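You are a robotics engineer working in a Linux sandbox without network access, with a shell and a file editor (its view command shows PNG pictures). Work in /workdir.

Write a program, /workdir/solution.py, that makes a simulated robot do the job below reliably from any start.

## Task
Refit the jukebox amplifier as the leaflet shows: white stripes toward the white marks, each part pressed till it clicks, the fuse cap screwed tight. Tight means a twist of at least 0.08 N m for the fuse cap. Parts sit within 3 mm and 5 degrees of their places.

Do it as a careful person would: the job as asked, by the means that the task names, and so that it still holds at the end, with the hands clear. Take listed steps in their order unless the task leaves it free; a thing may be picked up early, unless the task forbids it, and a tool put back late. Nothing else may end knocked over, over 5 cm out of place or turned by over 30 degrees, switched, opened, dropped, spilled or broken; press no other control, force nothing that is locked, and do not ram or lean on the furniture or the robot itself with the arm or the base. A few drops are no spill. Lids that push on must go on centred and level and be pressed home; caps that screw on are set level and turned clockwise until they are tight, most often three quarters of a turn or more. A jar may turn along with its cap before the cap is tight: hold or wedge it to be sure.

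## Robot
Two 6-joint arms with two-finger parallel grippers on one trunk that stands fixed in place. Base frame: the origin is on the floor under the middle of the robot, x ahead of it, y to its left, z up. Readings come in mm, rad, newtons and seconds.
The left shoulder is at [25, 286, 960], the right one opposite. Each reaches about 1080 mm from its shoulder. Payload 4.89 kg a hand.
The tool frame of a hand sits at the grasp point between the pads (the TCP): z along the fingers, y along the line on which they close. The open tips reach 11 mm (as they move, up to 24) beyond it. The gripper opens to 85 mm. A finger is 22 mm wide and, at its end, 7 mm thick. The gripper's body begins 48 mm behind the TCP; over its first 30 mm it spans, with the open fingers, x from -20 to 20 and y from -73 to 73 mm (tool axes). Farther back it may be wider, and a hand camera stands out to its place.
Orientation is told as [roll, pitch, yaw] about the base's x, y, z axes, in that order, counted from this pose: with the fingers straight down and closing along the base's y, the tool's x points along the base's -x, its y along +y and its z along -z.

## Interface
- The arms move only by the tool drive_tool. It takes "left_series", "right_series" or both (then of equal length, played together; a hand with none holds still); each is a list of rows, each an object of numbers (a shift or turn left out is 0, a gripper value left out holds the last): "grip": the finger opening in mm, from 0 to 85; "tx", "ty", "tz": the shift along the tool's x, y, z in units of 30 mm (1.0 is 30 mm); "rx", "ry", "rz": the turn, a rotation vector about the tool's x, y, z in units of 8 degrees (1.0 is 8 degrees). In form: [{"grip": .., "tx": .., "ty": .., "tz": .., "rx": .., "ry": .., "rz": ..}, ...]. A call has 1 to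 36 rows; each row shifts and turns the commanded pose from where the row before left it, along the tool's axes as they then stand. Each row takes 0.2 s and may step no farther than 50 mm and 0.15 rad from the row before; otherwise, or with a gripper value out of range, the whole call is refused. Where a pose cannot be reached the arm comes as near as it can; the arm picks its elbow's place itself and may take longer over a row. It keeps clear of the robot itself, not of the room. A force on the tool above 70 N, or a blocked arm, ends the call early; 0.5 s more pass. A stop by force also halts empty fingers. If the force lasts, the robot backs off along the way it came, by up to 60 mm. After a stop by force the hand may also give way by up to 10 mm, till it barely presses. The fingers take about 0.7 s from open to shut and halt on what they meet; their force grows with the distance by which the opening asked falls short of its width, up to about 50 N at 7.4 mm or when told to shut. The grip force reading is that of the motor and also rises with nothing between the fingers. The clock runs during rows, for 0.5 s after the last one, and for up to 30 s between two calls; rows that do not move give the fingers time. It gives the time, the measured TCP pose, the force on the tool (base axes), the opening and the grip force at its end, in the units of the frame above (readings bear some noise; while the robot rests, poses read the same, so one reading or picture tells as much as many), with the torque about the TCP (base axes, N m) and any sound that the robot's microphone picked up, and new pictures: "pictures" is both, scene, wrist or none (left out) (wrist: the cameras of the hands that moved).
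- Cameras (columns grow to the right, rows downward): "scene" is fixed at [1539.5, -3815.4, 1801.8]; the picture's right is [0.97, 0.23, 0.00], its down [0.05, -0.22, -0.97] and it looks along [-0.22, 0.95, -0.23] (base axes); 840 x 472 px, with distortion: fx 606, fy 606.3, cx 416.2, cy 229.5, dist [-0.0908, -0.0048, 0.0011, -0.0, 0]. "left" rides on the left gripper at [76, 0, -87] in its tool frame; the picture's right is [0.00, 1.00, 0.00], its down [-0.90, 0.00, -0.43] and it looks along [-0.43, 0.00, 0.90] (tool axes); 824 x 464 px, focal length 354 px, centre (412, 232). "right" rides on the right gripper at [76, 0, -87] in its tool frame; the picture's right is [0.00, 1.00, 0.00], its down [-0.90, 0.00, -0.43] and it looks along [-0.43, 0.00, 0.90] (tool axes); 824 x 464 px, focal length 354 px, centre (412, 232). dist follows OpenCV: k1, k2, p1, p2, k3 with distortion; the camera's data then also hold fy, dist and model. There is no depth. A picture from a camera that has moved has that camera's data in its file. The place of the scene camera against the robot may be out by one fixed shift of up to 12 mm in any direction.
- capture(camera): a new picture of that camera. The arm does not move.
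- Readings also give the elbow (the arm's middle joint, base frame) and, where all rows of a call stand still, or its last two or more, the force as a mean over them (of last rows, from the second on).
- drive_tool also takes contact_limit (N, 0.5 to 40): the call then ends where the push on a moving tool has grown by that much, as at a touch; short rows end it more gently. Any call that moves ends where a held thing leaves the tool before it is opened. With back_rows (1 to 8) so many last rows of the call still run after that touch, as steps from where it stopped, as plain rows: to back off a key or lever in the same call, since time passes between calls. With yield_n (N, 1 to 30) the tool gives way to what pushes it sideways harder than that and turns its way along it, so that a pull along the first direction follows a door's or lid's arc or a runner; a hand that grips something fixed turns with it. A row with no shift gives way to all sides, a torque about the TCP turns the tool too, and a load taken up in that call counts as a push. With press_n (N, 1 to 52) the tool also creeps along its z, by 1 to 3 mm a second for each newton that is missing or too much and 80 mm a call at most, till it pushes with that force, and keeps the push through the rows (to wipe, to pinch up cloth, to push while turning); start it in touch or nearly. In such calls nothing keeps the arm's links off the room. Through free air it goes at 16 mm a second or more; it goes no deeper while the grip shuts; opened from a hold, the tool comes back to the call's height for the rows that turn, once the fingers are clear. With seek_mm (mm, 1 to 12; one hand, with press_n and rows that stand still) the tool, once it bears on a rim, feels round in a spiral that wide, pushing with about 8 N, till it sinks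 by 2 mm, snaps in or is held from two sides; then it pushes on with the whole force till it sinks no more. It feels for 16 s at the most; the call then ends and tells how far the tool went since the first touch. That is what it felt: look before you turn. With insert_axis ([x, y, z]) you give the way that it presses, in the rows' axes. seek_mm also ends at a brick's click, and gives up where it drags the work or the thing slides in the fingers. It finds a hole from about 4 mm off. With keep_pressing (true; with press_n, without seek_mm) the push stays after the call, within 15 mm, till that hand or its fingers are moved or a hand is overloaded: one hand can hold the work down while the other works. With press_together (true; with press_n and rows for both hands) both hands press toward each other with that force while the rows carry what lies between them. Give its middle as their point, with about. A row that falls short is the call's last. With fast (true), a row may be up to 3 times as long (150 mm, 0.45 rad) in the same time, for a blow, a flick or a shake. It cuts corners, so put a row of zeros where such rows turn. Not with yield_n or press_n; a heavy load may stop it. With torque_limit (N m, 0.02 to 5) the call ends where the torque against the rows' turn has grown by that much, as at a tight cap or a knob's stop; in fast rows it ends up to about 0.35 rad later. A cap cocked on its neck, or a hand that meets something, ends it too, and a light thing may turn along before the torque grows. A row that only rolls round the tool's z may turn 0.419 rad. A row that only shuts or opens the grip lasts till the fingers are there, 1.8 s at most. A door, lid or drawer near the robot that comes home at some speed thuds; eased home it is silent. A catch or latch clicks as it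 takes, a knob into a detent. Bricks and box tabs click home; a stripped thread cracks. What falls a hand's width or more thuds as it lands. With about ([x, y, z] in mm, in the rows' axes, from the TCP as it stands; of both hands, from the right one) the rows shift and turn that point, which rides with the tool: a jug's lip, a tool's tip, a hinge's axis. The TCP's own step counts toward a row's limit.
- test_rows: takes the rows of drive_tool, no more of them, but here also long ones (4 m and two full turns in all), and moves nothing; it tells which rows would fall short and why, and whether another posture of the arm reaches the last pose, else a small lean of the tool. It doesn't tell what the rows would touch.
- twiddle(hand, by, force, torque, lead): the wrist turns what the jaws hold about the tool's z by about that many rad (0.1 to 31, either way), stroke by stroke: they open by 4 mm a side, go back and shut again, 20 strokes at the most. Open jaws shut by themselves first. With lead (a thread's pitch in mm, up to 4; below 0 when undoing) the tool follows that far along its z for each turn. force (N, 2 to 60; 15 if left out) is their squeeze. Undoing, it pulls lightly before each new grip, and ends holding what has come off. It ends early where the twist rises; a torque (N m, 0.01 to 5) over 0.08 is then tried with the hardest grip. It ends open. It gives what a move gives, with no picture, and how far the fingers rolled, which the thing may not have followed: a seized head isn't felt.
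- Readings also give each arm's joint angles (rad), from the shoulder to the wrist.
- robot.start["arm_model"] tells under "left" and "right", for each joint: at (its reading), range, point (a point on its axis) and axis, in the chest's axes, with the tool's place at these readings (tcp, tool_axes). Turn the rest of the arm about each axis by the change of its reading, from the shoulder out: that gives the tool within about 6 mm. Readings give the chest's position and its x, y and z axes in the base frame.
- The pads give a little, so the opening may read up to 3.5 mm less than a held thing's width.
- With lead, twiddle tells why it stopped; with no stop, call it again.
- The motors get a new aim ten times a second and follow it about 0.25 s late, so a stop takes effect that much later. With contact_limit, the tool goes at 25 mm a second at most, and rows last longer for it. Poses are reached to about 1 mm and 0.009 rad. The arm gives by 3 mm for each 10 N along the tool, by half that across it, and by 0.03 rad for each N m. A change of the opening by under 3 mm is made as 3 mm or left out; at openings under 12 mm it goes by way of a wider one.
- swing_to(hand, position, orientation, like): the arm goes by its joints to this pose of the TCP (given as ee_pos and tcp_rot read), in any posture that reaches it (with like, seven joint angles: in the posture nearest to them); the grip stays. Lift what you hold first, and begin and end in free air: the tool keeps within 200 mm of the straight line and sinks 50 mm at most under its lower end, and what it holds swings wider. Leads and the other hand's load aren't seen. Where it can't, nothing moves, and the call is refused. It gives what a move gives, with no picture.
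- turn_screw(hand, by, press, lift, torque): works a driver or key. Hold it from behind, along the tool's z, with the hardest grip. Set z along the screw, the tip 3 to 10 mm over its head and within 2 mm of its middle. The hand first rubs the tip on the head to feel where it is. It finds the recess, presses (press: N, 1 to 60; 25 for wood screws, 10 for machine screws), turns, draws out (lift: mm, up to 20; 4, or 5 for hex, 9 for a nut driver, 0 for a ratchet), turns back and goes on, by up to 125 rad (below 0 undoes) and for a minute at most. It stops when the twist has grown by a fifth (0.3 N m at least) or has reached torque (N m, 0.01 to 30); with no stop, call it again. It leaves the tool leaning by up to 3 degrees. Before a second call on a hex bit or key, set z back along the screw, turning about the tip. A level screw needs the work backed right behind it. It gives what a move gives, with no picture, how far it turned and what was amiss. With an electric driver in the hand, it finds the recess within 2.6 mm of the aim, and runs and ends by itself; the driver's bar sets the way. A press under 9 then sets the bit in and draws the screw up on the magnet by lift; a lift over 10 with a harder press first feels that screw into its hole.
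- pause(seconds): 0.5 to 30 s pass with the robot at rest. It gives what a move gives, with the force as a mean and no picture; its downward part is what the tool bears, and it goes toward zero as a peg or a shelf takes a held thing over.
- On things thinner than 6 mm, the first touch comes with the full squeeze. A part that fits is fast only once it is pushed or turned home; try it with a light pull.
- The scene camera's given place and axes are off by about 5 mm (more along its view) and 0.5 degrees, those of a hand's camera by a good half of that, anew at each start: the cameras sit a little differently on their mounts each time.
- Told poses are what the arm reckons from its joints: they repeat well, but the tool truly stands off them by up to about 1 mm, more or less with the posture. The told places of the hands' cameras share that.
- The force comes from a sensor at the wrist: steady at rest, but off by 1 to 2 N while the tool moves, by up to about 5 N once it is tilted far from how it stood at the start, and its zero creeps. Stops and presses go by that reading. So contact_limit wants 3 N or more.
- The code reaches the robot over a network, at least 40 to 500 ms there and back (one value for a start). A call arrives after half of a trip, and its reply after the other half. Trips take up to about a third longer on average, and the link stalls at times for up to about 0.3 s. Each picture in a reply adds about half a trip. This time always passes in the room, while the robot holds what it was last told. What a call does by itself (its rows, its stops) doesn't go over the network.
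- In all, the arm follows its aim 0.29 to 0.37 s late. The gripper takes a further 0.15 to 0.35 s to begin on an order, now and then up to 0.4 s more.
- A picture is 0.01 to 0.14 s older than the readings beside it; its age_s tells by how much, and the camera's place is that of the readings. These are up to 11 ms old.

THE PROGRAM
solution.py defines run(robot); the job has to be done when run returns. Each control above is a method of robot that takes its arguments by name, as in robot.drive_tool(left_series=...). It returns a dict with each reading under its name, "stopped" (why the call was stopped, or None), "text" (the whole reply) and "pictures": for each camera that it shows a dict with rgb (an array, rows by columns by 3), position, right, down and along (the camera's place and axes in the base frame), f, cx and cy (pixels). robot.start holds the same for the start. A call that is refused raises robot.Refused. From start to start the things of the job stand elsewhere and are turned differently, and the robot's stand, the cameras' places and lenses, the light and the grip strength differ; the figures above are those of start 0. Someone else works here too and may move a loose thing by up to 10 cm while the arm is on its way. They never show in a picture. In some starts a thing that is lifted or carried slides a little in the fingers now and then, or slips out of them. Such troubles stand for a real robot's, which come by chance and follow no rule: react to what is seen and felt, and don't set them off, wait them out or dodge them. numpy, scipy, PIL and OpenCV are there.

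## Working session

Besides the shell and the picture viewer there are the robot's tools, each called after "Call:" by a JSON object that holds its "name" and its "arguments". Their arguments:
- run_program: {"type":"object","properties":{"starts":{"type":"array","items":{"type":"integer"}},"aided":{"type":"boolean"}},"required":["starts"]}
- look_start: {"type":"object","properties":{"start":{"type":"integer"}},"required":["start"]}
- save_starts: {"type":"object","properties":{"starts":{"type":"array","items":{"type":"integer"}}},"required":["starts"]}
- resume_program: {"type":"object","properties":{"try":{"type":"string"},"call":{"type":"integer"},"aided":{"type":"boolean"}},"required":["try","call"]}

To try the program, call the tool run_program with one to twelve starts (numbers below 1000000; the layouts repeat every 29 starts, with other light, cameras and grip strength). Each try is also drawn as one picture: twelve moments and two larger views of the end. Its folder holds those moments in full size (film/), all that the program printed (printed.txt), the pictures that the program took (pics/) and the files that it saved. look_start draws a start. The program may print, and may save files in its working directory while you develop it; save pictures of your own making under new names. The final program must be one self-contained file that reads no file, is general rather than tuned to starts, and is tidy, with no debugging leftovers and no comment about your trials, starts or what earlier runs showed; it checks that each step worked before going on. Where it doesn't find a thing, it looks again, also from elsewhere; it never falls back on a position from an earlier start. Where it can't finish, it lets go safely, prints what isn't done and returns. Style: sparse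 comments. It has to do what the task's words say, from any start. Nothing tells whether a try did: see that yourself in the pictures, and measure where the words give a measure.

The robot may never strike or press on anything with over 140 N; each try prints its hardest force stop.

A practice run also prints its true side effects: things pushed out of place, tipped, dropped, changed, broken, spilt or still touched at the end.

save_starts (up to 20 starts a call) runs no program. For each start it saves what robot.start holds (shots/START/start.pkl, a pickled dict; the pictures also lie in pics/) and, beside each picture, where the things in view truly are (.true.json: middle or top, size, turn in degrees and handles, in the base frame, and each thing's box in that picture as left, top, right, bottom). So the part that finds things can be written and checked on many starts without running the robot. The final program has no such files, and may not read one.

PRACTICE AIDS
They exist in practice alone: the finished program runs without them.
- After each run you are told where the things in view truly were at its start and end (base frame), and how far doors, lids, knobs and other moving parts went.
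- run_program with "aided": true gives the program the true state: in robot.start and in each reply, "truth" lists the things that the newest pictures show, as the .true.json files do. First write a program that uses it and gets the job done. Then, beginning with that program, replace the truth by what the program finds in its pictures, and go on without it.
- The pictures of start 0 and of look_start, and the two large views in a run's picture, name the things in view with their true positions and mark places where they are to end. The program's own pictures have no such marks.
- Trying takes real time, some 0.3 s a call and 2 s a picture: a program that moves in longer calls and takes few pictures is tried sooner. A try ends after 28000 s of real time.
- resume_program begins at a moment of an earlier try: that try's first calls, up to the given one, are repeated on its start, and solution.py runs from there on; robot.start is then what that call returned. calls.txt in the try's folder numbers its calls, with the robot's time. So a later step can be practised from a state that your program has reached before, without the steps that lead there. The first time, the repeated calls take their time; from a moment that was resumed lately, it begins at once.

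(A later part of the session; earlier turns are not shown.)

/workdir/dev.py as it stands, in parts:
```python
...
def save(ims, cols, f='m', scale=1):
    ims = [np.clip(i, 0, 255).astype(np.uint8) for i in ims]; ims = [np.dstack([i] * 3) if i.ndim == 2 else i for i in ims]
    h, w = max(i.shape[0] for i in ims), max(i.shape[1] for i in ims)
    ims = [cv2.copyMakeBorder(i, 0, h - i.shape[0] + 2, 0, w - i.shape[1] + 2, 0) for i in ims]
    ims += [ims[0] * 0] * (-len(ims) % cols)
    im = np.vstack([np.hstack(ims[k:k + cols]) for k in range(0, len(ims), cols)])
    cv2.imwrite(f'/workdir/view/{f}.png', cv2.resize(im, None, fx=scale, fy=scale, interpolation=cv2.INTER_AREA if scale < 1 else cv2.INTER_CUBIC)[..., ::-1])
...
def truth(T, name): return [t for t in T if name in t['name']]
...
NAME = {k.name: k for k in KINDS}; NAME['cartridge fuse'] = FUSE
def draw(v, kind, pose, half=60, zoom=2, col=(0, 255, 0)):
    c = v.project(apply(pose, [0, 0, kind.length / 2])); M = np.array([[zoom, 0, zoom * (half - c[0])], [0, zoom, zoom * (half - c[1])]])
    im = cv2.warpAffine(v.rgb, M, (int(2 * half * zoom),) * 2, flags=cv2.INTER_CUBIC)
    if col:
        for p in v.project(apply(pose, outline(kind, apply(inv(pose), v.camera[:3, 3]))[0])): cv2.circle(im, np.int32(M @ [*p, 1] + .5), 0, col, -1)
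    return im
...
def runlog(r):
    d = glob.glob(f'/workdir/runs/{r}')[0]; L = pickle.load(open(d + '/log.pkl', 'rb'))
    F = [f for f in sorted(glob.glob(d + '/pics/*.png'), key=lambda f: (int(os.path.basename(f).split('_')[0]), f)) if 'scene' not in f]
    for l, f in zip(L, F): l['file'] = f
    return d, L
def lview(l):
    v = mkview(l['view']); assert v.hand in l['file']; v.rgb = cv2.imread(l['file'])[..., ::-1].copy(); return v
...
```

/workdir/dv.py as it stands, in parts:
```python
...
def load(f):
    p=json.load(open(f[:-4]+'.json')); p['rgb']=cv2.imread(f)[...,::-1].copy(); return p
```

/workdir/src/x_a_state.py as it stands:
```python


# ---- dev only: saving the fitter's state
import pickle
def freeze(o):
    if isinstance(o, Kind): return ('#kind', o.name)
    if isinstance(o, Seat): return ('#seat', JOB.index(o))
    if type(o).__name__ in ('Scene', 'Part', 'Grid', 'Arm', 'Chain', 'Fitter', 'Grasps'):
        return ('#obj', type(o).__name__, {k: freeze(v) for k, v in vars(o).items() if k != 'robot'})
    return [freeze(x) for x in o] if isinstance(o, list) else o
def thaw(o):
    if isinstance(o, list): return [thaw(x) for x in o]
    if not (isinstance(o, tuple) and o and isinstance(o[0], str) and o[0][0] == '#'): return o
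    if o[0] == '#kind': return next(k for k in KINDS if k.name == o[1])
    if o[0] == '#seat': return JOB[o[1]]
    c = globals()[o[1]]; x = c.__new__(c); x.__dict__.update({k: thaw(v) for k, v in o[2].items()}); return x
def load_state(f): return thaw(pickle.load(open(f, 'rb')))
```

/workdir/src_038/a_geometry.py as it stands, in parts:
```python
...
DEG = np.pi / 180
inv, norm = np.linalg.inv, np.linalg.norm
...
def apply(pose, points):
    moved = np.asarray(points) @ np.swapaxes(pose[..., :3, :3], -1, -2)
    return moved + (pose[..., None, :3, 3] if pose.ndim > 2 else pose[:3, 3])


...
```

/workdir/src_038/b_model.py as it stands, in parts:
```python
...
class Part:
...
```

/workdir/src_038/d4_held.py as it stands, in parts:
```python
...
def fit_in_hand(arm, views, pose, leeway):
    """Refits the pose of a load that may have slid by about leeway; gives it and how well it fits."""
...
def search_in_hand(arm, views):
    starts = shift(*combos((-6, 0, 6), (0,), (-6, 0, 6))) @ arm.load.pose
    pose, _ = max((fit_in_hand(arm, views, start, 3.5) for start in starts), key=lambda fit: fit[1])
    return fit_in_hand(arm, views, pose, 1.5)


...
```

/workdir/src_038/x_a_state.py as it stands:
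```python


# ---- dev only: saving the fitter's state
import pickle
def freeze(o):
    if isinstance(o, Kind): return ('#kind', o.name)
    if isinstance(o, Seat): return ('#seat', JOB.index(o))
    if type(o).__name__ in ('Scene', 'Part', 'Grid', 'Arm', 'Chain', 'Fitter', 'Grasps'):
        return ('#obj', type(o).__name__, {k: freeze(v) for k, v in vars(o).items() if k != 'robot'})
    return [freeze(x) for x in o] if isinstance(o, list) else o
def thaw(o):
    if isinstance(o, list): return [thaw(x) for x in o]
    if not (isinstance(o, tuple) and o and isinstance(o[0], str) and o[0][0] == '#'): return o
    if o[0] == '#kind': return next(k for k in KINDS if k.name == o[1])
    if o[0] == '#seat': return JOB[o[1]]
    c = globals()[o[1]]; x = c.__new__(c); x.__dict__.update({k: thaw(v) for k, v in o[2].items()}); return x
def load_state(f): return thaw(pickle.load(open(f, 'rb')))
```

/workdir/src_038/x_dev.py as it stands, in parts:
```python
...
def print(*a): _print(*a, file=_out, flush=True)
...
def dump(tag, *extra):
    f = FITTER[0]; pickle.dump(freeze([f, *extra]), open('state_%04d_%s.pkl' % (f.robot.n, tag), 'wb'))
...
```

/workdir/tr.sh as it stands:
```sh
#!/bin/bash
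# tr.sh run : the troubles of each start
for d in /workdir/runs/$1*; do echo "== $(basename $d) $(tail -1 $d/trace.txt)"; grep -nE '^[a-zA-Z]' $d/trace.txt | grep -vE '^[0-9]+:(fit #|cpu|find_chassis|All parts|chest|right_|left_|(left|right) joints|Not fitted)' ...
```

Call:
{"name": "run_program", "arguments": {"starts": [14,24,3,28,52,38,39,41,42], "aided": true}}

```text
start 14: the program ran to its end; ended at 2161 s after 922 calls; force stops 0; side effects: none; picture: runs/038_start14/film.png
truly, at the start (base frame, mm): amplifier chassis middle [741.0, 76.0, 787.0], turned -45.0 degrees; cartridge fuse middle [793.0, -194.0, 750.0], turned -45.0 degrees; small valve middle [1033.0, -170.0, 740.0], turned -10.0 degrees; valve shield middle [621.0, -123.0, 744.0], turned -112.0 degrees; small valve middle [964.0, -110.0, 740.0], turned -33.0 degrees; valve shield middle [613.0, 323.0, 744.0], turned 153.0 degrees; small valve middle [943.0, -324.0, 740.0], turned 71.0 degrees; valve shield middle [529.0, 36.0, 744.0], turned 36.0 degrees; capacitor middle [786.0, -312.0, 747.0], turned -130.0 degrees; tall valve middle [918.0, -147.0, 791.0], turned -75.0 degrees; output valve middle [672.0, -214.0, 746.0], turned -176.0 degrees; fuse cap middle [593.0, -17.0, 742.0], turned 124.0 degrees; pilot bulb middle [770.0, -228.0, 735.0], turned 140.0 degrees; lamp cover middle [418.0, 102.0, 741.0], turned 125.0 degrees; volume knob middle [495.0, 132.0, 740.0], turned 80.0 degrees; valve block middle [875.0, -190.0, 739.0], turned -45.0 degrees
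truly, at the end (base frame, mm): amplifier chassis middle [741.0, 76.0, 787.0], turned -45.0 degrees; small valve middle [611.0, 115.0, 811.0], turned -13.0 degrees; valve shield middle [689.0, 38.0, 815.0], turned -70.0 degrees; small valve middle [650.0, 76.0, 811.0], turned -58.0 degrees; valve shield middle [650.0, 76.0, 815.0], turned 131.0 degrees; valve shield middle [611.0, 115.0, 815.0], turned -59.0 degrees; capacitor middle [790.0, 124.0, 825.0], turned -43.0 degrees; tall valve middle [667.0, 150.0, 839.0], turned -45.0 degrees; output valve middle [766.0, 52.0, 830.0], turned -44.0 degrees; output valve middle [716.0, 101.0, 830.0], turned -45.0 degrees; fuse cap middle [817.0, -7.0, 809.0], turned -5.0 degrees; lamp cover middle [732.0, -7.0, 804.0], turned -150.0 degrees; volume knob middle [778.0, -50.0, 798.0], turned 7.0 degrees
fitted 15

start 24: the program ran to its end; ended at 2371 s after 979 calls; force stops 0; side effects: none; picture: runs/038_start24/film.png
truly, at the start (base frame, mm): amplifier chassis middle [747.0, 159.0, 787.0], turned 136.0 degrees; cartridge fuse middle [828.0, -159.0, 750.0], turned -45.0 degrees; small valve middle [800.0, -67.0, 740.0], turned 39.0 degrees; valve shield middle [657.0, 377.0, 744.0], turned 36.0 degrees; small valve middle [1014.0, -114.0, 740.0], turned 24.0 degrees; valve shield middle [568.0, -12.0, 744.0], turned 89.0 degrees; small valve middle [942.0, 12.0, 740.0], turned 3.0 degrees; valve shield middle [617.0, 79.0, 744.0], turned -86.0 degrees; capacitor middle [949.0, -332.0, 747.0], turned -104.0 degrees; tall valve middle [746.0, -192.0, 750.0], turned 54.0 degrees; output valve middle [712.0, -57.0, 746.0], turned -80.0 degrees; output valve middle [634.0, -90.0, 746.0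], turned -88.0 degrees; fuse cap middle [589.0, 282.0, 742.0], turned -113.0 degrees; pilot bulb middle [543.0, 84.0, 735.0], turned -118.0 degrees; lamp cover middle [601.0, 426.0, 741.0], turned 86.0 degrees; volume knob middle [526.0, 236.0, 740.0], turned -54.0 degrees
truly, at the end (base frame, mm): amplifier chassis middle [747.0, 159.0, 787.0], turned 136.0 degrees; small valve middle [838.0, 160.0, 811.0], turned 156.0 degrees; valve shield middle [838.0, 160.0, 815.0], turned -144.0 degrees; small valve middle [798.0, 198.0, 811.0], turned -108.0 degrees; valve shield middle [877.0, 122.0, 815.0], turned -164.0 degrees; small valve middle [877.0, 122.0, 811.0], turned -84.0 degrees; valve shield middle [798.0, 198.0, 815.0], turned -119.0 degrees; capacitor middle [700.0, 109.0, 825.0], turned 137.0 degrees; tall valve middle [822.0, 86.0, 839.0], turned 136.0 degrees; output valve middle [772.0, 134.0, 830.0], turned 135.0 degrees; output valve middle [721.0, 183.0, 830.0], turned 136.0 degrees; fuse cap middle [670.0, 240.0, 809.0], turned -19.0 degrees
fitted 15

start 3: the program ran to its end; ended at 2196 s after 877 calls; force stops 0; side effects: none; picture: runs/038_start3/film.png
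truly, at the start (base frame, mm): amplifier chassis middle [742.0, 171.0, 787.0], turned -41.0 degrees; cartridge fuse middle [793.0, -124.0, 750.0], turned -45.0 degrees; small valve middle [997.0, -15.0, 740.0], turned 64.0 degrees; valve shield middle [380.0, 185.0, 744.0], turned -99.0 degrees; small valve middle [764.0, -57.0, 740.0], turned 115.0 degrees; valve shield middle [521.0, 309.0, 744.0], turned -134.0 degrees; small valve middle [707.0, -7.0, 740.0], turned -131.0 degrees; valve shield middle [524.0, 57.0, 744.0], turned -44.0 degrees; capacitor middle [1015.0, -108.0, 747.0], turned 20.0 degrees; tall valve middle [923.0, -282.0, 753.0], turned -177.0 degrees; output valve middle [934.0, 39.0, 746.0], turned 59.0 degrees; output valve middle [660.0, -33.0, 746.0], turned -20.0 degrees; fuse cap middle [465.0, 70.0, 742.0], turned 156.0 degrees; pilot bulb middle [576.0, 119.0, 735.0], turned -67.0 degrees; lamp cover middle [649.0, 411.0, 741.0], turned 163.0 degrees; volume knob middle [476.0, 225.0, 740.0], turned 141.0 degrees
truly, at the end (base frame, mm): amplifier chassis middle [742.0, 171.0, 787.0], turned -41.0 degrees; small valve middle [610.0, 202.0, 811.0], turned -70.0 degrees; valve shield middle [693.0, 130.0, 815.0], turned 99.0 degrees; valve shield middle [651.0, 166.0, 815.0], turned 112.0 degrees; small valve middle [651.0, 166.0, 811.0], turned -78.0 degrees; valve shield middle [610.0, 202.0, 815.0], turned 144.0 degrees; capacitor middle [788.0, 222.0, 825.0], turned -40.0 degrees; tall valve middle [664.0, 241.0, 839.0], turned -41.0 degrees; output valve middle [769.0, 148.0, 830.0], turned -41.0 degrees; output valve middle [716.0, 194.0, 830.0], turned -41.0 degrees; fuse cap middle [823.0, 93.0, 809.0], turned -135.0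 degrees; lamp cover middle [738.0, 87.0, 804.0], turned 84.0 degrees; volume knob middle [787.0, 47.0, 798.0], turned 130.0 degrees
fitted 15

start 28: the program ran to its end; ended at 2029 s after 865 calls; force stops 0; side effects: none; picture: runs/038_start28/film.png
truly, at the start (base frame, mm): amplifier chassis middle [775.0, 86.0, 787.0], turned -50.0 degrees; cartridge fuse middle [798.0, -194.0, 750.0], turned -47.0 degrees; small valve middle [570.0, -36.0, 740.0], turned 67.0 degrees; valve shield middle [684.0, -58.0, 744.0], turned 46.0 degrees; small valve middle [998.0, -163.0, 740.0], turned 11.0 degrees; valve shield middle [547.0, 87.0, 744.0], turned -65.0 degrees; small valve middle [738.0, -107.0, 740.0], turned -99.0 degrees; valve shield middle [415.0, 82.0, 744.0], turned 16.0 degrees; capacitor middle [623.0, -90.0, 747.0], turned -135.0 degrees; tall valve middle [726.0, -260.0, 750.0], turned 99.0 degrees; output valve middle [878.0, -100.0, 782.0], turned -2.0 degrees; output valve middle [996.0, -34.0, 746.0], turned 28.0 degrees; fuse cap middle [582.0, 353.0, 742.0], turned -146.0 degrees; pilot bulb middle [779.0, -341.0, 735.0], turned 112.0 degrees; lamp cover middle [577.0, 220.0, 741.0], turned 97.0 degrees; volume knob middle [579.0, -140.0, 740.0], turned 152.0 degrees
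truly, at the end (base frame, mm): amplifier chassis middle [775.0, 86.0, 787.0], turned -50.0 degrees; small valve middle [649.0, 136.0, 811.0], turned 50.0 degrees; valve shield middle [684.0, 94.0, 815.0], turned -155.0 degrees; valve shield middle [720.0, 52.0, 815.0], turned -10.0 degrees; small valve middle [684.0, 94.0, 811.0], turned -35.0 degrees; valve shield middle [649.0, 136.0, 815.0], turned -105.0 degrees; capacitor middle [827.0, 129.0, 825.0], turned -48.0 degrees; tall valve middle [707.0, 166.0, 839.0], turned -48.0 degrees; output valve middle [798.0, 59.0, 830.0], turned -50.0 degrees; output valve middle [752.0, 112.0, 830.0], turned -50.0 degrees; fuse cap middle [843.0, -4.0, 809.0], turned -38.0 degrees; lamp cover middle [758.0, 3.0, 804.0], turned -2.0 degrees; volume knob middle [800.0, -44.0, 798.0], turned -9.0 degrees
fitted 15

start 52: the program ran to its end; ended at 2250 s after 964 calls; force stops 0; side effects: none; picture: runs/038_start52/film.png
truly, at the start (base frame, mm): amplifier chassis middle [762.0, 157.0, 787.0], turned -49.0 degrees; cartridge fuse middle [793.0, -124.0, 750.0], turned -45.0 degrees; small valve middle [810.0, -196.0, 740.0], turned 148.0 degrees; valve shield middle [537.0, 268.0, 744.0], turned -98.0 degrees; small valve middle [699.0, -101.0, 740.0], turned -159.0 degrees; valve shield middle [431.0, 319.0, 744.0], turned -67.0 degrees; small valve middle [730.0, -127.0, 740.0], turned -48.0 degrees; valve shield middle [498.0, 94.0, 744.0], turned -109.0 degrees; capacitor middle [834.0, -292.0, 747.0], turned -45.0 degrees; tall valve middle [906.0, -283.0, 750.0], turned 112.0 degrees; output valve middle [631.0, 82.0, 746.0], turned -128.0 degrees; output valve middle [721.0,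 -46.0, 746.0], turned -86.0 degrees; fuse cap middle [611.0, 10.0, 742.0], turned 98.0 degrees; pilot bulb middle [759.0, -95.0, 735.0], turned 33.0 degrees; lamp cover middle [552.0, 131.0, 741.0], turned -59.0 degrees; volume knob middle [444.0, 162.0, 740.0], turned 171.0 degrees
truly, at the end (base frame, mm): amplifier chassis middle [762.0, 157.0, 787.0], turned -49.0 degrees; valve shield middle [636.0, 206.0, 815.0], turned -113.0 degrees; valve shield middle [672.0, 165.0, 815.0], turned 92.0 degrees; valve shield middle [707.0, 123.0, 815.0], turned 83.0 degrees; capacitor middle [814.0, 202.0, 825.0], turned -49.0 degrees; tall valve middle [694.0, 237.0, 839.0], turned -49.0 degrees; output valve middle [785.0, 131.0, 830.0], turned -49.0 degrees; output valve middle [740.0, 184.0, 830.0], turned -49.0 degrees; fuse cap middle [831.0, 69.0, 809.0], turned 179.0 degrees; lamp cover middle [746.0, 75.0, 804.0], turned 126.0 degrees; volume knob middle [789.0, 28.0, 798.0], turned 171.0 degrees
fitted 15

start 38: the program ran to its end; ended at 2065 s after 869 calls; force stops 0; side effects: none; picture: runs/038_start38/film.png
truly, at the start (base frame, mm): amplifier chassis middle [706.0, 16.0, 787.0], turned -44.0 degrees; cartridge fuse middle [722.0, -265.0, 750.0], turned -45.0 degrees; small valve middle [959.0, -119.0, 740.0], turned -173.0 degrees; small valve middle [738.0, -419.0, 740.0], turned 99.0 degrees; valve shield middle [505.0, 201.0, 744.0], turned 149.0 degrees; small valve middle [663.0, -199.0, 740.0], turned 161.0 degrees; capacitor middle [680.0, -303.0, 747.0], turned -135.0 degrees; tall valve middle [897.0, -153.0, 750.0], turned 8.0 degrees; output valve middle [547.0, -200.0, 746.0], turned 71.0 degrees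; output valve middle [972.0, -217.0, 746.0], turned -42.0 degrees; lamp cover middle [451.0, 74.0, 741.0], turned 70.0 degrees; volume knob middle [488.0, -36.0, 740.0], turned -152.0 degrees; valve block middle [805.0, -260.0, 739.0], turned -45.0 degrees; amplifier leaflet middle [856.0, 169.0, 863.0], turned -45.0 degrees; round dog treat middle [838.0, -470.0, 736.0], turned -45.0 degrees; round dog treat middle [891.0, -424.0, 736.0], turned -45.0 degrees
truly, at the end (base frame, mm): amplifier chassis middle [706.0, 16.0, 787.0], turned -44.0 degrees; valve shield middle [654.0, -23.0, 815.0], turned -59.0 degrees; valve shield middle [615.0, 15.0, 815.0], turned 110.0 degrees; small valve middle [575.0, 53.0, 811.0], turned -4.0 degrees; valve shield middle [575.0, 53.0, 815.0], turned -117.0 degrees; capacitor middle [753.0, 65.0, 825.0], turned -45.0 degrees; tall valve middle [630.0, 89.0, 839.0], turned -44.0 degrees; output valve middle [681.0, 40.0, 830.0], turned -43.0 degrees; output valve middle [731.0, -8.0, 830.0], turned -44.0 degrees; fuse cap middle [783.0, -66.0, 809.0], turned -149.0 degrees; lamp cover middle [698.0, -68.0, 804.0], turned 77.0 degrees; volume knob middle [745.0, -110.0, 798.0], turned 53.0 degrees
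fitted 15

start 39: the program ran to its end; ended at 2132 s after 891 calls; force stops 0; side effects: none; picture: runs/038_start39/film.png
truly, at the start (base frame, mm): amplifier chassis middle [751.0, 38.0, 787.0], turned -49.0 degrees; cartridge fuse middle [833.0, -217.0, 750.0], turned -56.0 degrees; small valve middle [840.0, -151.0, 740.0], turned 126.0 degrees; valve shield middle [467.0, -22.0, 744.0], turned -66.0 degrees; small valve middle [664.0, -266.0, 740.0], turned -122.0 degrees; valve shield middle [551.0, 167.0, 744.0], turned -118.0 degrees; small valve middle [881.0, -350.0, 740.0], turned -152.0 degrees; capacitor middle [839.0, -385.0, 747.0], turned -42.0 degrees; tall valve middle [700.0, -156.0, 750.0], turned 129.0 degrees; output valve middle [938.0, -397.0, 746.0], turned -46.0 degrees; output valve middle [614.0, -52.0, 746.0], turned -164.0 degrees; fuse cap middle [582.0, 297.0, 742.0], turned -100.0 degrees; pilot bulb middle [570.0, -118.0, 735.0], turned -19.0 degrees; lamp cover middle [502.0, -107.0, 741.0], turned -17.0 degrees; volume knob middle [549.0, -163.0, 740.0], turned -138.0 degrees; amplifier leaflet middle [925.0, 183.0, 863.0], turned -45.0 degrees
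truly, at the end (base frame, mm): amplifier chassis middle [751.0, 38.0, 787.0], turned -49.0 degrees; small valve middle [660.0, 45.0, 811.0], turned 143.0 degrees; valve shield middle [660.0, 45.0, 815.0], turned -60.0 degrees; small valve middle [624.0, 86.0, 811.0], turned -39.0 degrees; valve shield middle [624.0, 86.0, 815.0], turned 159.0 degrees; small valve middle [696.0, 4.0, 811.0], turned -168.0 degrees; valve shield middle [696.0, 4.0, 815.0], turned -84.0 degrees; capacitor middle [802.0, 83.0, 825.0], turned -48.0 degrees; tall valve middle [682.0, 117.0, 839.0], turned -49.0 degrees; output valve middle [774.0, 12.0, 830.0], turned -49.0 degrees; output valve middle [728.0, 65.0, 830.0], turned -48.0 degrees; fuse cap middle [820.0, -50.0, 809.0], turned -4.0 degrees; lamp cover middle [736.0, -44.0, 804.0], turned -82.0 degrees; volume knob middle [779.0, -90.0, 798.0], turned 39.0 degrees
fitted 15

start 41: the program ran to its end; ended at 1929 s after 859 calls; force stops 0; side effects: none; picture: runs/038_start41/film.png
truly, at the start (base frame, mm): amplifier chassis middle [745.0, 94.0, 787.0], turned -46.0 degrees; cartridge fuse middle [782.0, -186.0, 750.0], turned -46.0 degrees; small valve middle [768.0, -289.0, 740.0], turned -113.0 degrees; valve shield middle [407.0, 276.0, 744.0], turned 41.0 degrees; small valve middle [663.0, -167.0, 740.0], turned -42.0 degrees; valve shield middle [368.0, 154.0, 744.0], turned -93.0 degrees; small valve middle [633.0, -142.0, 740.0], turned 49.0 degrees; valve shield middle [502.0, 181.0, 744.0], turned 61.0 degrees; capacitor middle [1024.0, -134.0, 747.0], turned 22.0 degrees; tall valve middle [864.0, -341.0, 750.0], turned 57.0 degrees; output valve middle [591.0, 17.0, 746.0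], turned -146.0 degrees; output valve middle [941.0, -45.0, 746.0], turned 69.0 degrees; fuse cap middle [457.0, 18.0, 742.0], turned -109.0 degrees; pilot bulb middle [500.0, -7.0, 735.0], turned 113.0 degrees; lamp cover middle [619.0, 256.0, 741.0], turned 63.0 degrees; volume knob middle [509.0, 305.0, 740.0], turned 80.0 degrees
truly, at the end (base frame, mm): amplifier chassis middle [745.0, 94.0, 787.0], turned -46.0 degrees; small valve middle [616.0, 136.0, 811.0], turned 8.0 degrees; valve shield middle [654.0, 97.0, 815.0], turned 119.0 degrees; small valve middle [692.0, 57.0, 811.0], turned -37.0 degrees; valve shield middle [692.0, 57.0, 815.0], turned 89.0 degrees; small valve middle [654.0, 97.0, 811.0], turned 19.0 degrees; valve shield middle [616.0, 136.0, 815.0], turned -110.0 degrees; capacitor middle [794.0, 141.0, 825.0], turned -46.0 degrees; tall valve middle [673.0, 170.0, 839.0], turned -46.0 degrees; output valve middle [721.0, 120.0, 830.0], turned -47.0 degrees; output valve middle [770.0, 69.0, 830.0], turned -46.0 degrees; fuse cap middle [819.0, 9.0, 809.0], turned -36.0 degrees; lamp cover middle [734.0, 11.0, 804.0], turned -131.0 degrees; volume knob middle [779.0, -33.0, 798.0], turned 20.0 degrees
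fitted 15

start 42: the program ran to its end; ended at 1830 s after 809 calls; force stops 0; side effects: none; picture: runs/038_start42/film.png
truly, at the start (base frame, mm): amplifier chassis middle [722.0, 200.0, 787.0], turned -47.0 degrees; cartridge fuse middle [793.0, -124.0, 750.0], turned -45.0 degrees; small valve middle [659.0, 38.0, 740.0], turned 8.0 degrees; valve shield middle [616.0, 63.0, 744.0], turned 175.0 degrees; small valve middle [883.0, -315.0, 740.0], turned 174.0 degrees; valve shield middle [486.0, 298.0, 744.0], turned -16.0 degrees; small valve middle [929.0, 44.0, 740.0], turned 115.0 degrees; valve shield middle [372.0, 193.0, 744.0], turned -115.0 degrees; capacitor middle [806.0, 1.0, 747.0], turned 139.0 degrees; tall valve middle [651.0, -77.0, 750.0], turned -169.0 degrees; output valve middle [924.0, -267.0, 746.0], turned 88.0 degrees; output valve middle [1016.0, -61.0, 746.0], turned 43.0 degrees; fuse cap middle [537.0, 186.0, 742.0], turned 16.0 degrees; pilot bulb middle [864.0, -285.0, 735.0], turned 162.0 degrees; lamp cover middle [526.0, 106.0, 741.0], turned 26.0 degrees; volume knob middle [470.0, 188.0, 740.0], turned -130.0 degrees
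truly, at the end (base frame, mm): amplifier chassis middle [722.0, 200.0, 787.0], turned -47.0 degrees; small valve middle [668.0, 165.0, 811.0], turned -138.0 degrees; valve shield middle [631.0, 205.0, 815.0], turned -92.0 degrees; small valve middle [631.0, 205.0, 811.0], turned 179.0 degrees; valve shield middle [594.0, 246.0, 815.0], turned 83.0 degrees; small valve middle [594.0, 246.0, 811.0], turned -20.0 degrees; valve shield middle [668.0, 165.0, 815.0], turned -38.0 degrees; capacitor middle [772.0, 246.0, 825.0], turned -46.0 degrees; tall valve middle [651.0, 278.0, 839.0], turned -47.0 degrees; output valve middle [746.0, 175.0, 830.0], turned -46.0 degrees; output valve middle [698.0, 226.0, 830.0], turned -48.0 degrees; fuse cap middle [793.0, 114.0, 809.0], turned 88.0 degrees; lamp cover middle [708.0, 118.0, 804.0], turned 43.0 degrees; volume knob middle [753.0, 73.0, 798.0], turned -45.0 degrees
fitted 15
```

```bash
cd /workdir
cp -r src /workdir/src_038; bash tr.sh 038 130; grep -hE "stripe_error" runs/038*/trace.txt | awk '{print $4,$NF}' | tr '\n' ';'; grep -c "drag #" runs/038*/trace.txt; grep -c "press_on_top" runs/038*/trace.txt
```

```text
== 038_start14 cpu 329 clock 2160.9
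7:pilot bulb: something is in the way
36:fuse: it does not go in
48:volume knob: no clear way for the right arm
== 038_start24 cpu 228 clock 2370.3
7:pilot bulb: the fingers missed it
18:pilot bulb: the part slipped out
== 038_start28 cpu 210 clock 2028.5
27:fuse: it does not go in
154:valve shield: it has slid in the fingers
== 038_start3 cpu 186 clock 2195.9
15:pilot bulb: it does not go in
== 038_start38 cpu 219 clock 2064.5
240:tall valve: it has slid in the fingers
251:tall valve: it is not where it was seen
== 038_start39 cpu 299 clock 2131.9
114:small valve: the part slipped out
116:small valve: none is in sight
219:output valve: it has slid in the fingers
241:output valve: no clear way for the right arm
== 038_start41 cpu 282 clock 1928.5
15:pilot bulb: it does not go in
17:pilot bulb: no clear way for the right arm
185:capacitor: it has slid in the fingers
225:output valve: the part slipped out
== 038_start42 cpu 161 clock 1830.0
== 038_start52 cpu 259 clock 2249.5
105:small valve: something is in the way
252:output valve: it has slid in the fingers
0.2 -45/-43.0;-0.6 -45/-45.0;1.5 -45/-44.0;0.6 -45/-45.0;2.4 136/137.0;-1.2 136/135.0;-0.1 136/136.0;4.9 136/141.0;-0.2 136/136.0;1.3 -50/-48.0;0.2 -50/-50.0;1.4 -50/-50.0;-3.0 -50/-51.0;1.9 -50/-48.0;0.7 -41/-40.0;0.3 -41/-41.0;-0.8 -41/-41.0;-0.6 -41/-41.0;-0.8 -44/-45.0;0.1 -44/-43.0;0.2 -44/-44.0;-0.9 -44/-44.0;0.1 -49/-48.0;1.2 -49/-48.0;0.8 -49/-49.0;-0.9 -49/-49.0;-0.5 -46/-46.0;-0.6 -46/-47.0;0.8 -46/-46.0;-1.3 -46/-46.0;1.7 -47/-46.0;0.5 -47/-48.0;0.7 -47/-46.0;2.6 -47/-47.0;-0.6 -49/-49.0;0.2 -49/-49.0;1.1 -49/-49.0;-0.5 -49/-49.0;runs/038_start14/trace.txt:1
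runs/038_start24/trace.txt:1
runs/038_start28/trace.txt:0
runs/038_start3/trace.txt:0
runs/038_start38/trace.txt:0
runs/038_start39/trace.txt:0
runs/038_start41/trace.txt:0
runs/038_start42/trace.txt:0
runs/038_start52/trace.txt:1
runs/038_start14/trace.txt:0
runs/038_start24/trace.txt:1
runs/038_start28/trace.txt:0
runs/038_start3/trace.txt:1
runs/038_start38/trace.txt:0
runs/038_start39/trace.txt:1
runs/038_start41/trace.txt:0
runs/038_start42/trace.txt:1
runs/038_start52/trace.txt:2
```

```bash
cd /workdir && p(){ echo "--- $1"; sed -n "$2p" runs/038_start$1/trace.txt | cut -c1-165; }; p 14 1,62; p 24 1,32; p 3 1,24; p 41 1,26
```

```text
--- 14
find_chassis #1-41 30s table 730.3, 15 parts [('valve shield', 6)]
 locate #42-45 0s 0.67 err [ 1.1 -0.4  1.2] tilt 89/90 yaw -45/140.0
 plan_pick #46-45 1s c 4.0 right p90 s2 w10 play 5
    still 0.64 err [ 1.1 -0.4  1.2] tilt 89/90 yaw -45/140.0
   #49 r {'contact_limit': 6} z 767.0 F [0.2, 1.0, 2.4] w 15.1   stopped in row 7 (right hand): the force on the tool changed by as much as was asked; the commanded 
   #50 r {'contact_limit': 6} z 767.0 F [0.0, 0.8, 2.6] w 15.1    the force on the tool changed by as much as 
pilot bulb: something is in the way
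 take_stock #56-74 22s table 730.3, 14 parts [('valve shield', 5)]
 locate #75-78 0s 0.67 err [ 0.8 -0.8  0.9] tilt 90/90 yaw 130/140.0
 plan_pick #79-78 1s c 5.5 right p90 s2 w10 play 5
    still 0.69 err [ 0.8 -0.8  0.9] tilt 90/90 yaw 130/140.0
 hold #83-83 0s right w 10.4 foot [-2.9  0.  22.3] axis [57.3 -0.   0.1]
    fit_held 0.73 moved [-1.3 -0.3  1.3] err [-0.4  0.1 -0.4] tilt 48/48 yaw 123/-62.0
    fit_held 0.72 moved [ 0.7  0.1 -1.7] err [0.  0.1 0.6] tilt 48/49 yaw 73/-112.0
  hold #97-97 0s left w 10.4 foot [ 0.1 -0.  42.8] axis [  0.2   0.  -57.3]
 hand_over #85-99 1s 
    fit_held 0.62 moved [ 2.   0.  -0.6] err [-0.7  0.6  0.9] tilt 48/49 yaw 150/-34.0
 inspect #100-115 1s left w 10.4 foot [ 2.2  0.  42.2] axis [ -0.4  -0.1 -57.3]
    sockets [-1.1  0.2] err [-0.7  0.1  1.5] tilt 0/2 yaw 110/-73.0
   #120 l {'contact_limit': 3.5} z 835.3 F [-0.6, 0.2, -0.2] w 10.4    the force on the tool changed by as much as 
   #121 l {'press_n': 10, 'seek_mm': 4} z 830.5 F [1.3, 0.4, 1.5] w 10.4  [-2.1, -0.2, 0.3] stopped in row 5 (left hand): it sank and bears again, or is held from tw
 lower #116-121 0s z 1.9 F [1.3 0.4 1.5]
   #125 l {} z 827.4 F [-4.3, 4.6, 33.7] w 10.4 snap  None
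 push #122-128 0s z -1.3 F [ 2.  -1.7  8.1]
fit #42-130 27s ===== pilot bulb
 locate #131-138 0s 0.52 err [ 0.5 -0.6  0.3] tilt 1/0 yaw -45/-45.0
 plan_pick #139-138 0s c 0.5 right p0 s22 w6 play 16
    still 0.53 err [ 0.5 -0.6  0.3] tilt 1/0 yaw -45/-45.0
 hold #143-143 0s right w 6.1 foot [ 0.2 -0.  46.5] axis [ -0.    0.  -57.3]
    fit_held 0.78 moved [-0.1  0.  -6. ] err [ 0.9 -3.4  5.3] tilt 37/36 yaw -141/-141.0
 inspect #145-153 1s right w 6.1 foot [-0.  -0.  40.5] axis [  0.3   0.1 -57.3]
    sockets [-0.5  0.1] err [0.5 0.  6.5] tilt 0/1 yaw -99/-99.0
   #158 r {'contact_limit': 3.5} z 850.1 F [0.4, 0.7, 1.7] w 6.1    the force on the tool changed by as much as 
   #159 r {'press_n': 10, 'seek_mm': 4} z 830.7 F [0.4, -0.2, 3.8] w 6.1  [0.8, -0.1, -19.0]  it sank and bears again, or is held from two
 lower #154-159 0s z 5.9 F [ 0.4 -0.2  3.8]
fuse: it does not go in
    fit_held 0.74 moved [ 0.2 -0.1  6.5] err [ 0.2  0.3 -0.5] tilt 44/44 yaw -90/-92.0
 inspect #161-168 1s right w 6.1 foot [-0.4 -0.1 46.9] axis [  2.3   0.  -57.2]
    sockets [-0.1 -0.3] err [ 0.8  0.4 -0.5] tilt 0/2 yaw -75/-75.0
 lower #169-173 0s z -0.4 F [0.  0.3 2.3]
 height_of #176-180 0s 0.2
fit #131-180 5s ===== fuse
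 locate #181-189 0s 0.62 err [-1.   0.4 -0.8] tilt 1/0 yaw -45/80.0
 plan_pick #190-189 1s c 0.1 left p0 s4 w30 play 16
    still 0.68 err [-1.   0.4 -0.8] tilt 1/0 yaw -45/80.0
 hold #194-194 0s left w 29.9 foot [-1.   0.  27.4] axis [ -0.1  -0.  -57.3]
   #198 GO FAILED right ['fit', 'fit', 'fetch', 'inspect'] ight arm
volume knob: no clear way for the right arm
   #199 GO FAILED right ['fit', 'fit', 'fetch', 'inspect'] ight arm
volume knob: no clear way for the right arm
    fit_held 0.56 moved [-1.   0.2  0.6] err [-1.  -1.3 -1.4] tilt 36/36 yaw -100/23.0
 inspect #200-207 1s left w 29.9 foot [-0.6  0.1 27.9] axis [ -8.2   0.3 -56.7]
    sockets 0 err [ 0.3 -1.6 -1.7] tilt 0/8 yaw -120/5.0
   #215 l {'contact_limit': 3.5} z 825.6 F [-0.7, -0.1, 0.5] w 29.9    the force on the tool changed by as much as 
  push #216-216 0s z -5.8 F [-0.8 -0.5  0.9]
 lower #208-216 0s z 5.4 F [-0.8 -0.5  0.9]
   #220 l {} z 813.4 F [-9.4, 3.7, 22.8] w 29.5 snap  None
 push #217-222 0s z -2.5 F [ 1.3 -2.4  8.2]
fit #181-224 60s ===== volume knob
 locate #225-229 1s 0.76 err [-0.5  0.5 -0.6] tilt 88/90 yaw 125/125.0
 plan_pick #230-229 3s c 0.7 left p105 s3 w22 play 16
    still 0.80 err [-0.5  0.5 -0.6] tilt 88/90 yaw 125/125.0
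--- 24
find_chassis #1-41 30s table 729.1, 15 parts [('valve shield', 5), ('valve shield', 7), ('valve shield', 5)]
 locate #42-46 1s 0.63 err [ 0.   1.2 -0.1] tilt 94/90 yaw -119/-118.0
 plan_pick #47-46 1s c 1.9 left p105 s2 w10 play 16
    still 0.58 err [ 0.   1.2 -0.1] tilt 94/90 yaw -119/-118.0
 hold #51-51 0s left w 10.1 foot [-0.3 -0.  20.6] axis [55.3  0.  14.9]
    fit_held 0.84 moved [ 1.8  0.1 -5.9] err [2.5 2.5 4.4] tilt 47/34 yaw -135/50.0
pilot bulb: the fingers missed it
    fit_held 0.75 moved [-1.2 -0.   2.4] err [0.4 1.1 2.7] tilt 85/70 yaw -112/104.0
pilot bulb: the fingers missed it
    fit_held 0.75 moved [ 1.9 -0.1 -4.3] err [-2.8 -1.1  7.1] tilt 90/77 yaw 25/174.0
  hold #87-87 0s right w 10.1 foot [ 5.2 -0.  43.4] axis [-15.7   0.  -55.1]
 hand_over #80-89 1s 
    fit_held 0.54 moved [-6.1  0.   0.6] err [-0.9  0.1  1.2] tilt 41/28 yaw -100/83.0
 inspect #90-99 1s right w 9.7 foot [-2.9  0.1 44.4] axis [ -6.8  -0.3 -56.9]
 hand_over #100-99 0s 
    fit_held 0.00 moved [0. 0. 0.] err [-0.6  0.2  1.2] tilt 51/38 yaw -109/75.0
   #107 l {} z 841.0 F [-2.4, -2.2, -2.3] w 0.0 thud  stopped in row 1 (right hand): the held thing left the tool; the commanded pose is now the measured one
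pilot bulb: the part slipped out
 take_stock #113-132 25s table 729.1, 15 parts []
 locate #133-137 1s 0.60 err [-0.6 -0.2 -0.3] tilt 93/90 yaw -9/-96.0
 plan_pick #138-137 3s c 7.1 left p45 s6 w10 play 8
    still 0.80 err [-0.6 -0.2 -0.3] tilt 93/90 yaw -9/-96.0
 hold #142-142 0s left w 10.4 foot [-1.7  0.  31.6] axis [ 40.5  -0.  -40.5]
 hand_over #144-143 0s 
 hand_over #144-143 0s 
   #145 l {'contact_limit': 3} z 756.4 F [0.0, -1.9, -1.2] w 10.4   stopped in row 9 (left hand): the force on the tool changed by as much as was asked; the commande
 put_down #144-147 0s 
 locate #148-152 0s 0.63 err [-1.   1.  -0.1] tilt 92/90 yaw -97/-136.0
 plan_pick #153-152 1s c 2.0 left p90 s2 w10 play 16
    still 0.53 err [-1.   1.  -0.1] tilt 92/90 yaw -97/-136.0
 hold #157-157 0s left w 10.1 foot [-2.   0.  20.3] axis [57.3 -0.   0.3]
    fit_held 0.93 moved [-0.8  0.  -1.3] err [0.2 0.3 1.2] tilt 63/62 yaw -137/-40.0
--- 3
find_chassis #1-41 30s table 730.0, 15 parts [('valve shield', 7)]
 locate #42-49 0s 0.68 err [0.3 0.3 0.4] tilt 90/90 yaw 115/-67.0
 plan_pick #50-49 1s c 2.0 left p90 s2 w10 play 16
    still 0.69 err [0.3 0.3 0.4] tilt 90/90 yaw 115/-67.0
 hold #54-54 0s left w 10.4 foot [-1.5  0.  20.1] axis [57.3 -0.   0.2]
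    fit_held 0.72 moved [-0.   0.2 -0.6] err [-0.4 -0.2  0.8] tilt 40/39 yaw -107/73.0
  hold #66-66 0s right w 10.4 foot [-0.2 -0.  40.1] axis [ -0.    0.  -57.3]
 hand_over #56-68 1s 
    fit_held 0.65 moved [-0.2  0.  -7.4] err [-4.5 -6.8  1.7] tilt 73/74 yaw 128/-53.0
 inspect #69-78 1s right w 10.4 foot [-0.5  0.  32.6] axis [  0.2  -0.1 -57.3]
    sockets [-0.1 -0.6] err [0.3 0.2 7.6] tilt 0/1 yaw 84/-98.0
   #83 r {'contact_limit': 3.5} z 828.2 F [-0.4, 0.5, 0.6] w 10.4   stopped in row 6 (right hand): the force on the tool changed by as much as was asked; the command
   #84 r {'press_n': 10, 'seek_mm': 4} z 827.9 F [0.5, 1.5, 0.6] w 10.4  [-1.2, -0.8, 0.2] stopped in row 5 (right hand): it sank and bears again, or is held from tw
 lower #79-84 0s z 9.3 F [0.5 1.5 0.6]
pilot bulb: it does not go in
    fit_held 0.65 moved [0.6 0.  7.5] err [ 0.6 -0.4  0.1] tilt 40/40 yaw 144/-40.0
 inspect #86-93 1s right w 10.4 foot [-0.3  0.1 40.1] axis [  1.9  -0.1 -57.3]
    sockets [ 0.3 -0.6] err [ 0.7 -0.3  0.4] tilt 0/2 yaw 114/-69.0
   #98 r {'contact_limit': 3.5} z 827.7 F [0.1, 0.2, 0.5] w 10.4    the force on the tool changed by as much as 
 lower #94-98 0s z 1.6 F [0.1 0.2 0.5]
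   #101 r {} z 826.5 F [-3.2, -2.4, 24.8] w 10.4 snap  None
 push #99-104 0s z 0.4 F [0.7 0.5 6.8]
fit #42-106 5s ===== pilot bulb
 locate #107-111 0s 0.46 err [-0.6  0.4 -0.1] tilt 0/0 yaw -45/-45.0
--- 41
find_chassis #1-41 29s table 729.9, 15 parts [('valve shield', 7)]
 locate #42-45 0s 0.76 err [ 1.3 -1.2  0. ] tilt 90/90 yaw -69/113.0
 plan_pick #46-45 1s c 2.0 right p90 s2 w10 play 16
    still 0.72 err [ 1.3 -1.2  0. ] tilt 90/90 yaw -69/113.0
 hold #50-50 0s right w 10.3 foot [-1.9 -0.  19.4] axis [57.3  0.  -0.2]
    fit_held 0.73 moved [-0.1 -0.2 -0.6] err [ 0.4 -0.5  0.7] tilt 43/44 yaw 123/-62.0
  hold #59-59 0s left w 10.3 foot [ 0.6  0.  40.3] axis [ -0.1  -0.  -57.3]
 hand_over #52-61 1s 
    fit_held 0.68 moved [-1.   0.1 -8.1] err [-3.3  4.7  4.7] tilt 46/45 yaw -66/110.0
 inspect #62-75 1s left w 10.3 foot [-0.5  0.2 32.1] axis [  0.2  -0.2 -57.3]
    sockets [-0.4  0.2] err [0.4 2.  7.9] tilt 0/0 yaw -51/126.0
   #80 l {'contact_limit': 3.5} z 832.3 F [-0.7, 1.0, 0.8] w 10.3   stopped in row 4 (left hand): the force on the tool changed by as much as was asked; the commande
   #81 l {'press_n': 10, 'seek_mm': 4} z 827.1 F [-0.1, 0.8, 1.2] w 10.3  [-0.3, 1.1, -5.3] stopped in row 5 (left hand): it sank and bears again, or is held from tw
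 lower #76-81 0s z 9.1 F [-0.1  0.8  1.2]
pilot bulb: it does not go in
   #83 GO FAILED right ['fit', 'fit', 'fetch', 'inspect'] ight arm
pilot bulb: no clear way for the right arm
    fit_held 0.73 moved [ 1.9 -0.   6.1] err [ 1.7 -0.2  0.7] tilt 70/70 yaw 164/-23.0
 inspect #84-94 1s left w 10.3 foot [ 1.3  0.1 38.2] axis [  0.6  -0.2 -57.3]
    sockets [-0.2  0.6] err [-0.2 -0.2  1.8] tilt 0/1 yaw 159/-24.0
   #99 l {'contact_limit': 3.5} z 827.1 F [-0.6, 0.3, 1.7] w 10.3    the force on the tool changed by as much as 
 lower #95-99 0s z 3.0 F [-0.6  0.3  1.7]
   #102 l {} z 825.8 F [-6.3, 0.7, 27.6] w 10.3 snap  None
 push #100-105 0s z 1.7 F [-1.1 -2.1  8.2]
fit #42-107 41s ===== pilot bulb
 locate #108-112 0s 0.52 err [ 0.8 -0.1 -0.4] tilt 0/0 yaw -46/-46.0
```

```bash
cd /workdir && cat > t/x.py <<'E'
from dev import *
class A: pass
def cases(pat):
    for d in sorted(glob.glob('runs/'+pat)):
        d,L=runlog(os.path.basename(d)); i=0
        while i<len(L):
            l=L[i]; tag=l['tag'][-1:]
            if tag in (('inspect',),('hand_over',)) and len(l['loads'])==1:
                h,(k,p,w)=list(l['loads'].items())[0]
                if tag==('hand_over',): G=L[i:i+2] if l['view']['hand']==h else None
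                else:
                    n=5 if NAME[k].keyed else 3; G=L[i:i+n]
                    if len(G)<n or [g['view']['hand']==h for g in G]!=[False]*(n-1)+[True] or any(g['tag']!=l['tag'] or h not in g['loads'] or not np.allclose(g['loads'][h][1],p) for g in G): G=None
                if G:
                    i+=len(G)-1; T=[]
                    for g in G:
                        c=apply(g['view']['tools'][h]@p,[0,0,NAME[k].length/2]); tt=[t for t in truth(g['truth'] or [],k) if norm(t['centre']-c)<25]
                        if tt: T.append((apply(inv(g['view']['tools'][h]),np.array(tt[0]['centre'])),tt[0]['tilt'],g['view']['tools'][h]))
                    if T: yield dict(run=d[14:],n=l['n'],tag=tag[0],G=G,hand=h,kind=k,pose=p,width=w,true=np.mean([t[0] for t in T],0),tilts=[t[1:] for t in T])
            i+=1
def arm_of(c):
    a=A(); a.name=c['hand']; a.load=Part(NAME[c['kind']],c['pose'].copy()); a.held_width=c['width']; return a
def err(c,pose):
    return Part(NAME[c['kind']],pose).centre-c['true'], max(abs(np.arccos((T@pose)[2,2])/DEG-t) for t,T in c['tilts'])
if __name__=='__main__':
    C=list(cases('03[348]*')); print(len(C)); pickle.dump(C,open('data/held.pkl','wb'))
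    for c in C:
        e,t=err(c,c['pose'])
        if norm(e)>3.5 or t>5: print(c['run'],c['n'],c['tag'],c['kind'],e,'%.0f'%t)
E
./py t/x.py
```

```text
658
033_start11 290 inspect small valve [-0.18  0.46 -4.86] 4
033_start11 399 hand_over small valve [-2.04  2.19 -2.87] 27
033_start15 160 hand_over pilot bulb [-4.35 -0.37  4.41] 0
033_start15 173 inspect pilot bulb [ 4.12 -0.35 -4.38] 1
033_start8 67 hand_over pilot bulb [-3.64 -0.17  3.43] 3
033_start8 73 hand_over pilot bulb [-2.32 -0.    5.23] 0
033_start8 640 hand_over capacitor [ 3.46 -0.02 -2.79] 2
034_start11 101 hand_over pilot bulb [-1.61 -0.49  3.1 ] 0
034_start11 176 inspect fuse [-0.26 -0.13 -6.05] 0
034_start11 194 inspect fuse [-0.49  0.01 -4.79] 1
034_start11 275 hand_over lamp cover [-0.76  0.94  4.  ] 3
034_start11 293 inspect lamp cover [-2.86 -0.7  -1.65] 6
034_start11 476 hand_over small valve [7.69 1.11 7.78] 0
034_start11 539 inspect valve shield [-1.62  0.29  6.03] 0
034_start11 799 hand_over output valve [-1.44 -0.81  3.34] 1
034_start15 805 hand_over output valve [-7.08  0.17 -2.85] 1
034_start3 168 hand_over lamp cover [ 0.2  -0.7   1.17] 6
034_start7 659 inspect output valve [ 0.36 -0.37 -3.46] 1
038_start14 164 inspect fuse [-0.18  0.25 -6.16] 0
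038_start24 61 hand_over pilot bulb [0.96 0.06 0.98] 5
038_start24 72 hand_over pilot bulb [ 2.07 -0.5  -5.12] 13
038_start24 83 hand_over pilot bulb [ 1.16 -0.07 -2.81] 13
038_start24 94 inspect pilot bulb [ 5.63 -1.6  -0.96] 16
038_start24 103 hand_over pilot bulb [-0.2  -1.27 -0.4 ] 13
038_start28 69 inspect pilot bulb [ 5.45 -0.1  -2.8 ] 1
038_start28 127 inspect fuse [-0.09 -0.16 -6.11] 0
038_start28 504 inspect valve shield [-0.09 -0.14  4.5 ] 0
038_start3 89 inspect pilot bulb [-0.33  0.05 -8.03] 0
038_start39 738 inspect output valve [-1.7  -0.29 -3.52] 3
038_start41 90 inspect pilot bulb [-2.01 -0.08 -8.05] 1
038_start41 624 inspect capacitor [ 0.39 -0.03 -5.02] 0
038_start42 522 inspect valve shield [ 0.46 -0.13 -4.95] 0
038_start52 504 inspect valve shield [ 0.7   0.27 -4.78] 0
038_start52 856 inspect output valve [ 0.7  -0.23 -0.82] 6
```

```bash
cd /workdir && cat > t/y.py <<'E'
from t.x import *
C=pickle.load(open('data/held.pkl','rb')); ims=[]
want=[a.split(':') for a in sys.argv[1:]]
for r,n in want:
    c=min([c for c in C if c['run'].endswith(r)],key=lambda c:abs(c['n']-int(n))); V=[lview(g) for g in c['G']]; a=arm_of(c); k=a.load.kind
    near=fit_in_hand(a,V,a.load.pose,2.8); far=search_in_hand(a,V); print(c['run'],c['n'],near[1],err(c,near[0]),far[1],err(c,far[0]))
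    for pose,col in ((near[0],(0,255,0)),(far[0],(255,0,0))):
        for v in (V+V)[:3]: ims.append(draw(v,k,v.tools[a.name]@pose,44,2.5,col))
save(ims,6)
E
./py t/y.py 038_start3:73 038_start41:70 038_start14:149 038_start24:54 038_start24:94
```

```text
038_start3 74 0.5850915308454125 (array([ 0.06,  0.29, -1.03]), np.float64(0.5943453394351792)) 0.6533815196269767 (array([ 0.1 ,  0.35, -8.22]), np.float64(0.6573441683302832))
038_start41 68 0.5458888450646002 (array([-0.07,  0.09,  0.41]), np.float64(1.1529882414789725)) 0.6807634469053471 (array([-2.18,  0.16, -7.31]), np.float64(0.842626662952604))
038_start14 149 0.7413453039679627 (array([ 0.48, -0.16, -0.07]), np.float64(0.6759454693333353)) 0.7838678301842315 (array([ 0.49, -0.16, -5.99]), np.float64(0.9834497617028006))
038_start24 61 0.7284622707753297 (array([0.21, 0.07, 0.03]), np.float64(4.883060316542256)) 0.8365406239836326 (array([ 2.77,  0.14, -4.87]), np.float64(13.368696069602073))
038_start24 94 0.23748998561169588 (array([ 3.52, -1.58, -0.88]), np.float64(15.585898036674891)) 0.5431681730932809 (array([-0.43, -1.56, -0.35]), np.float64(12.969192448325536))
```

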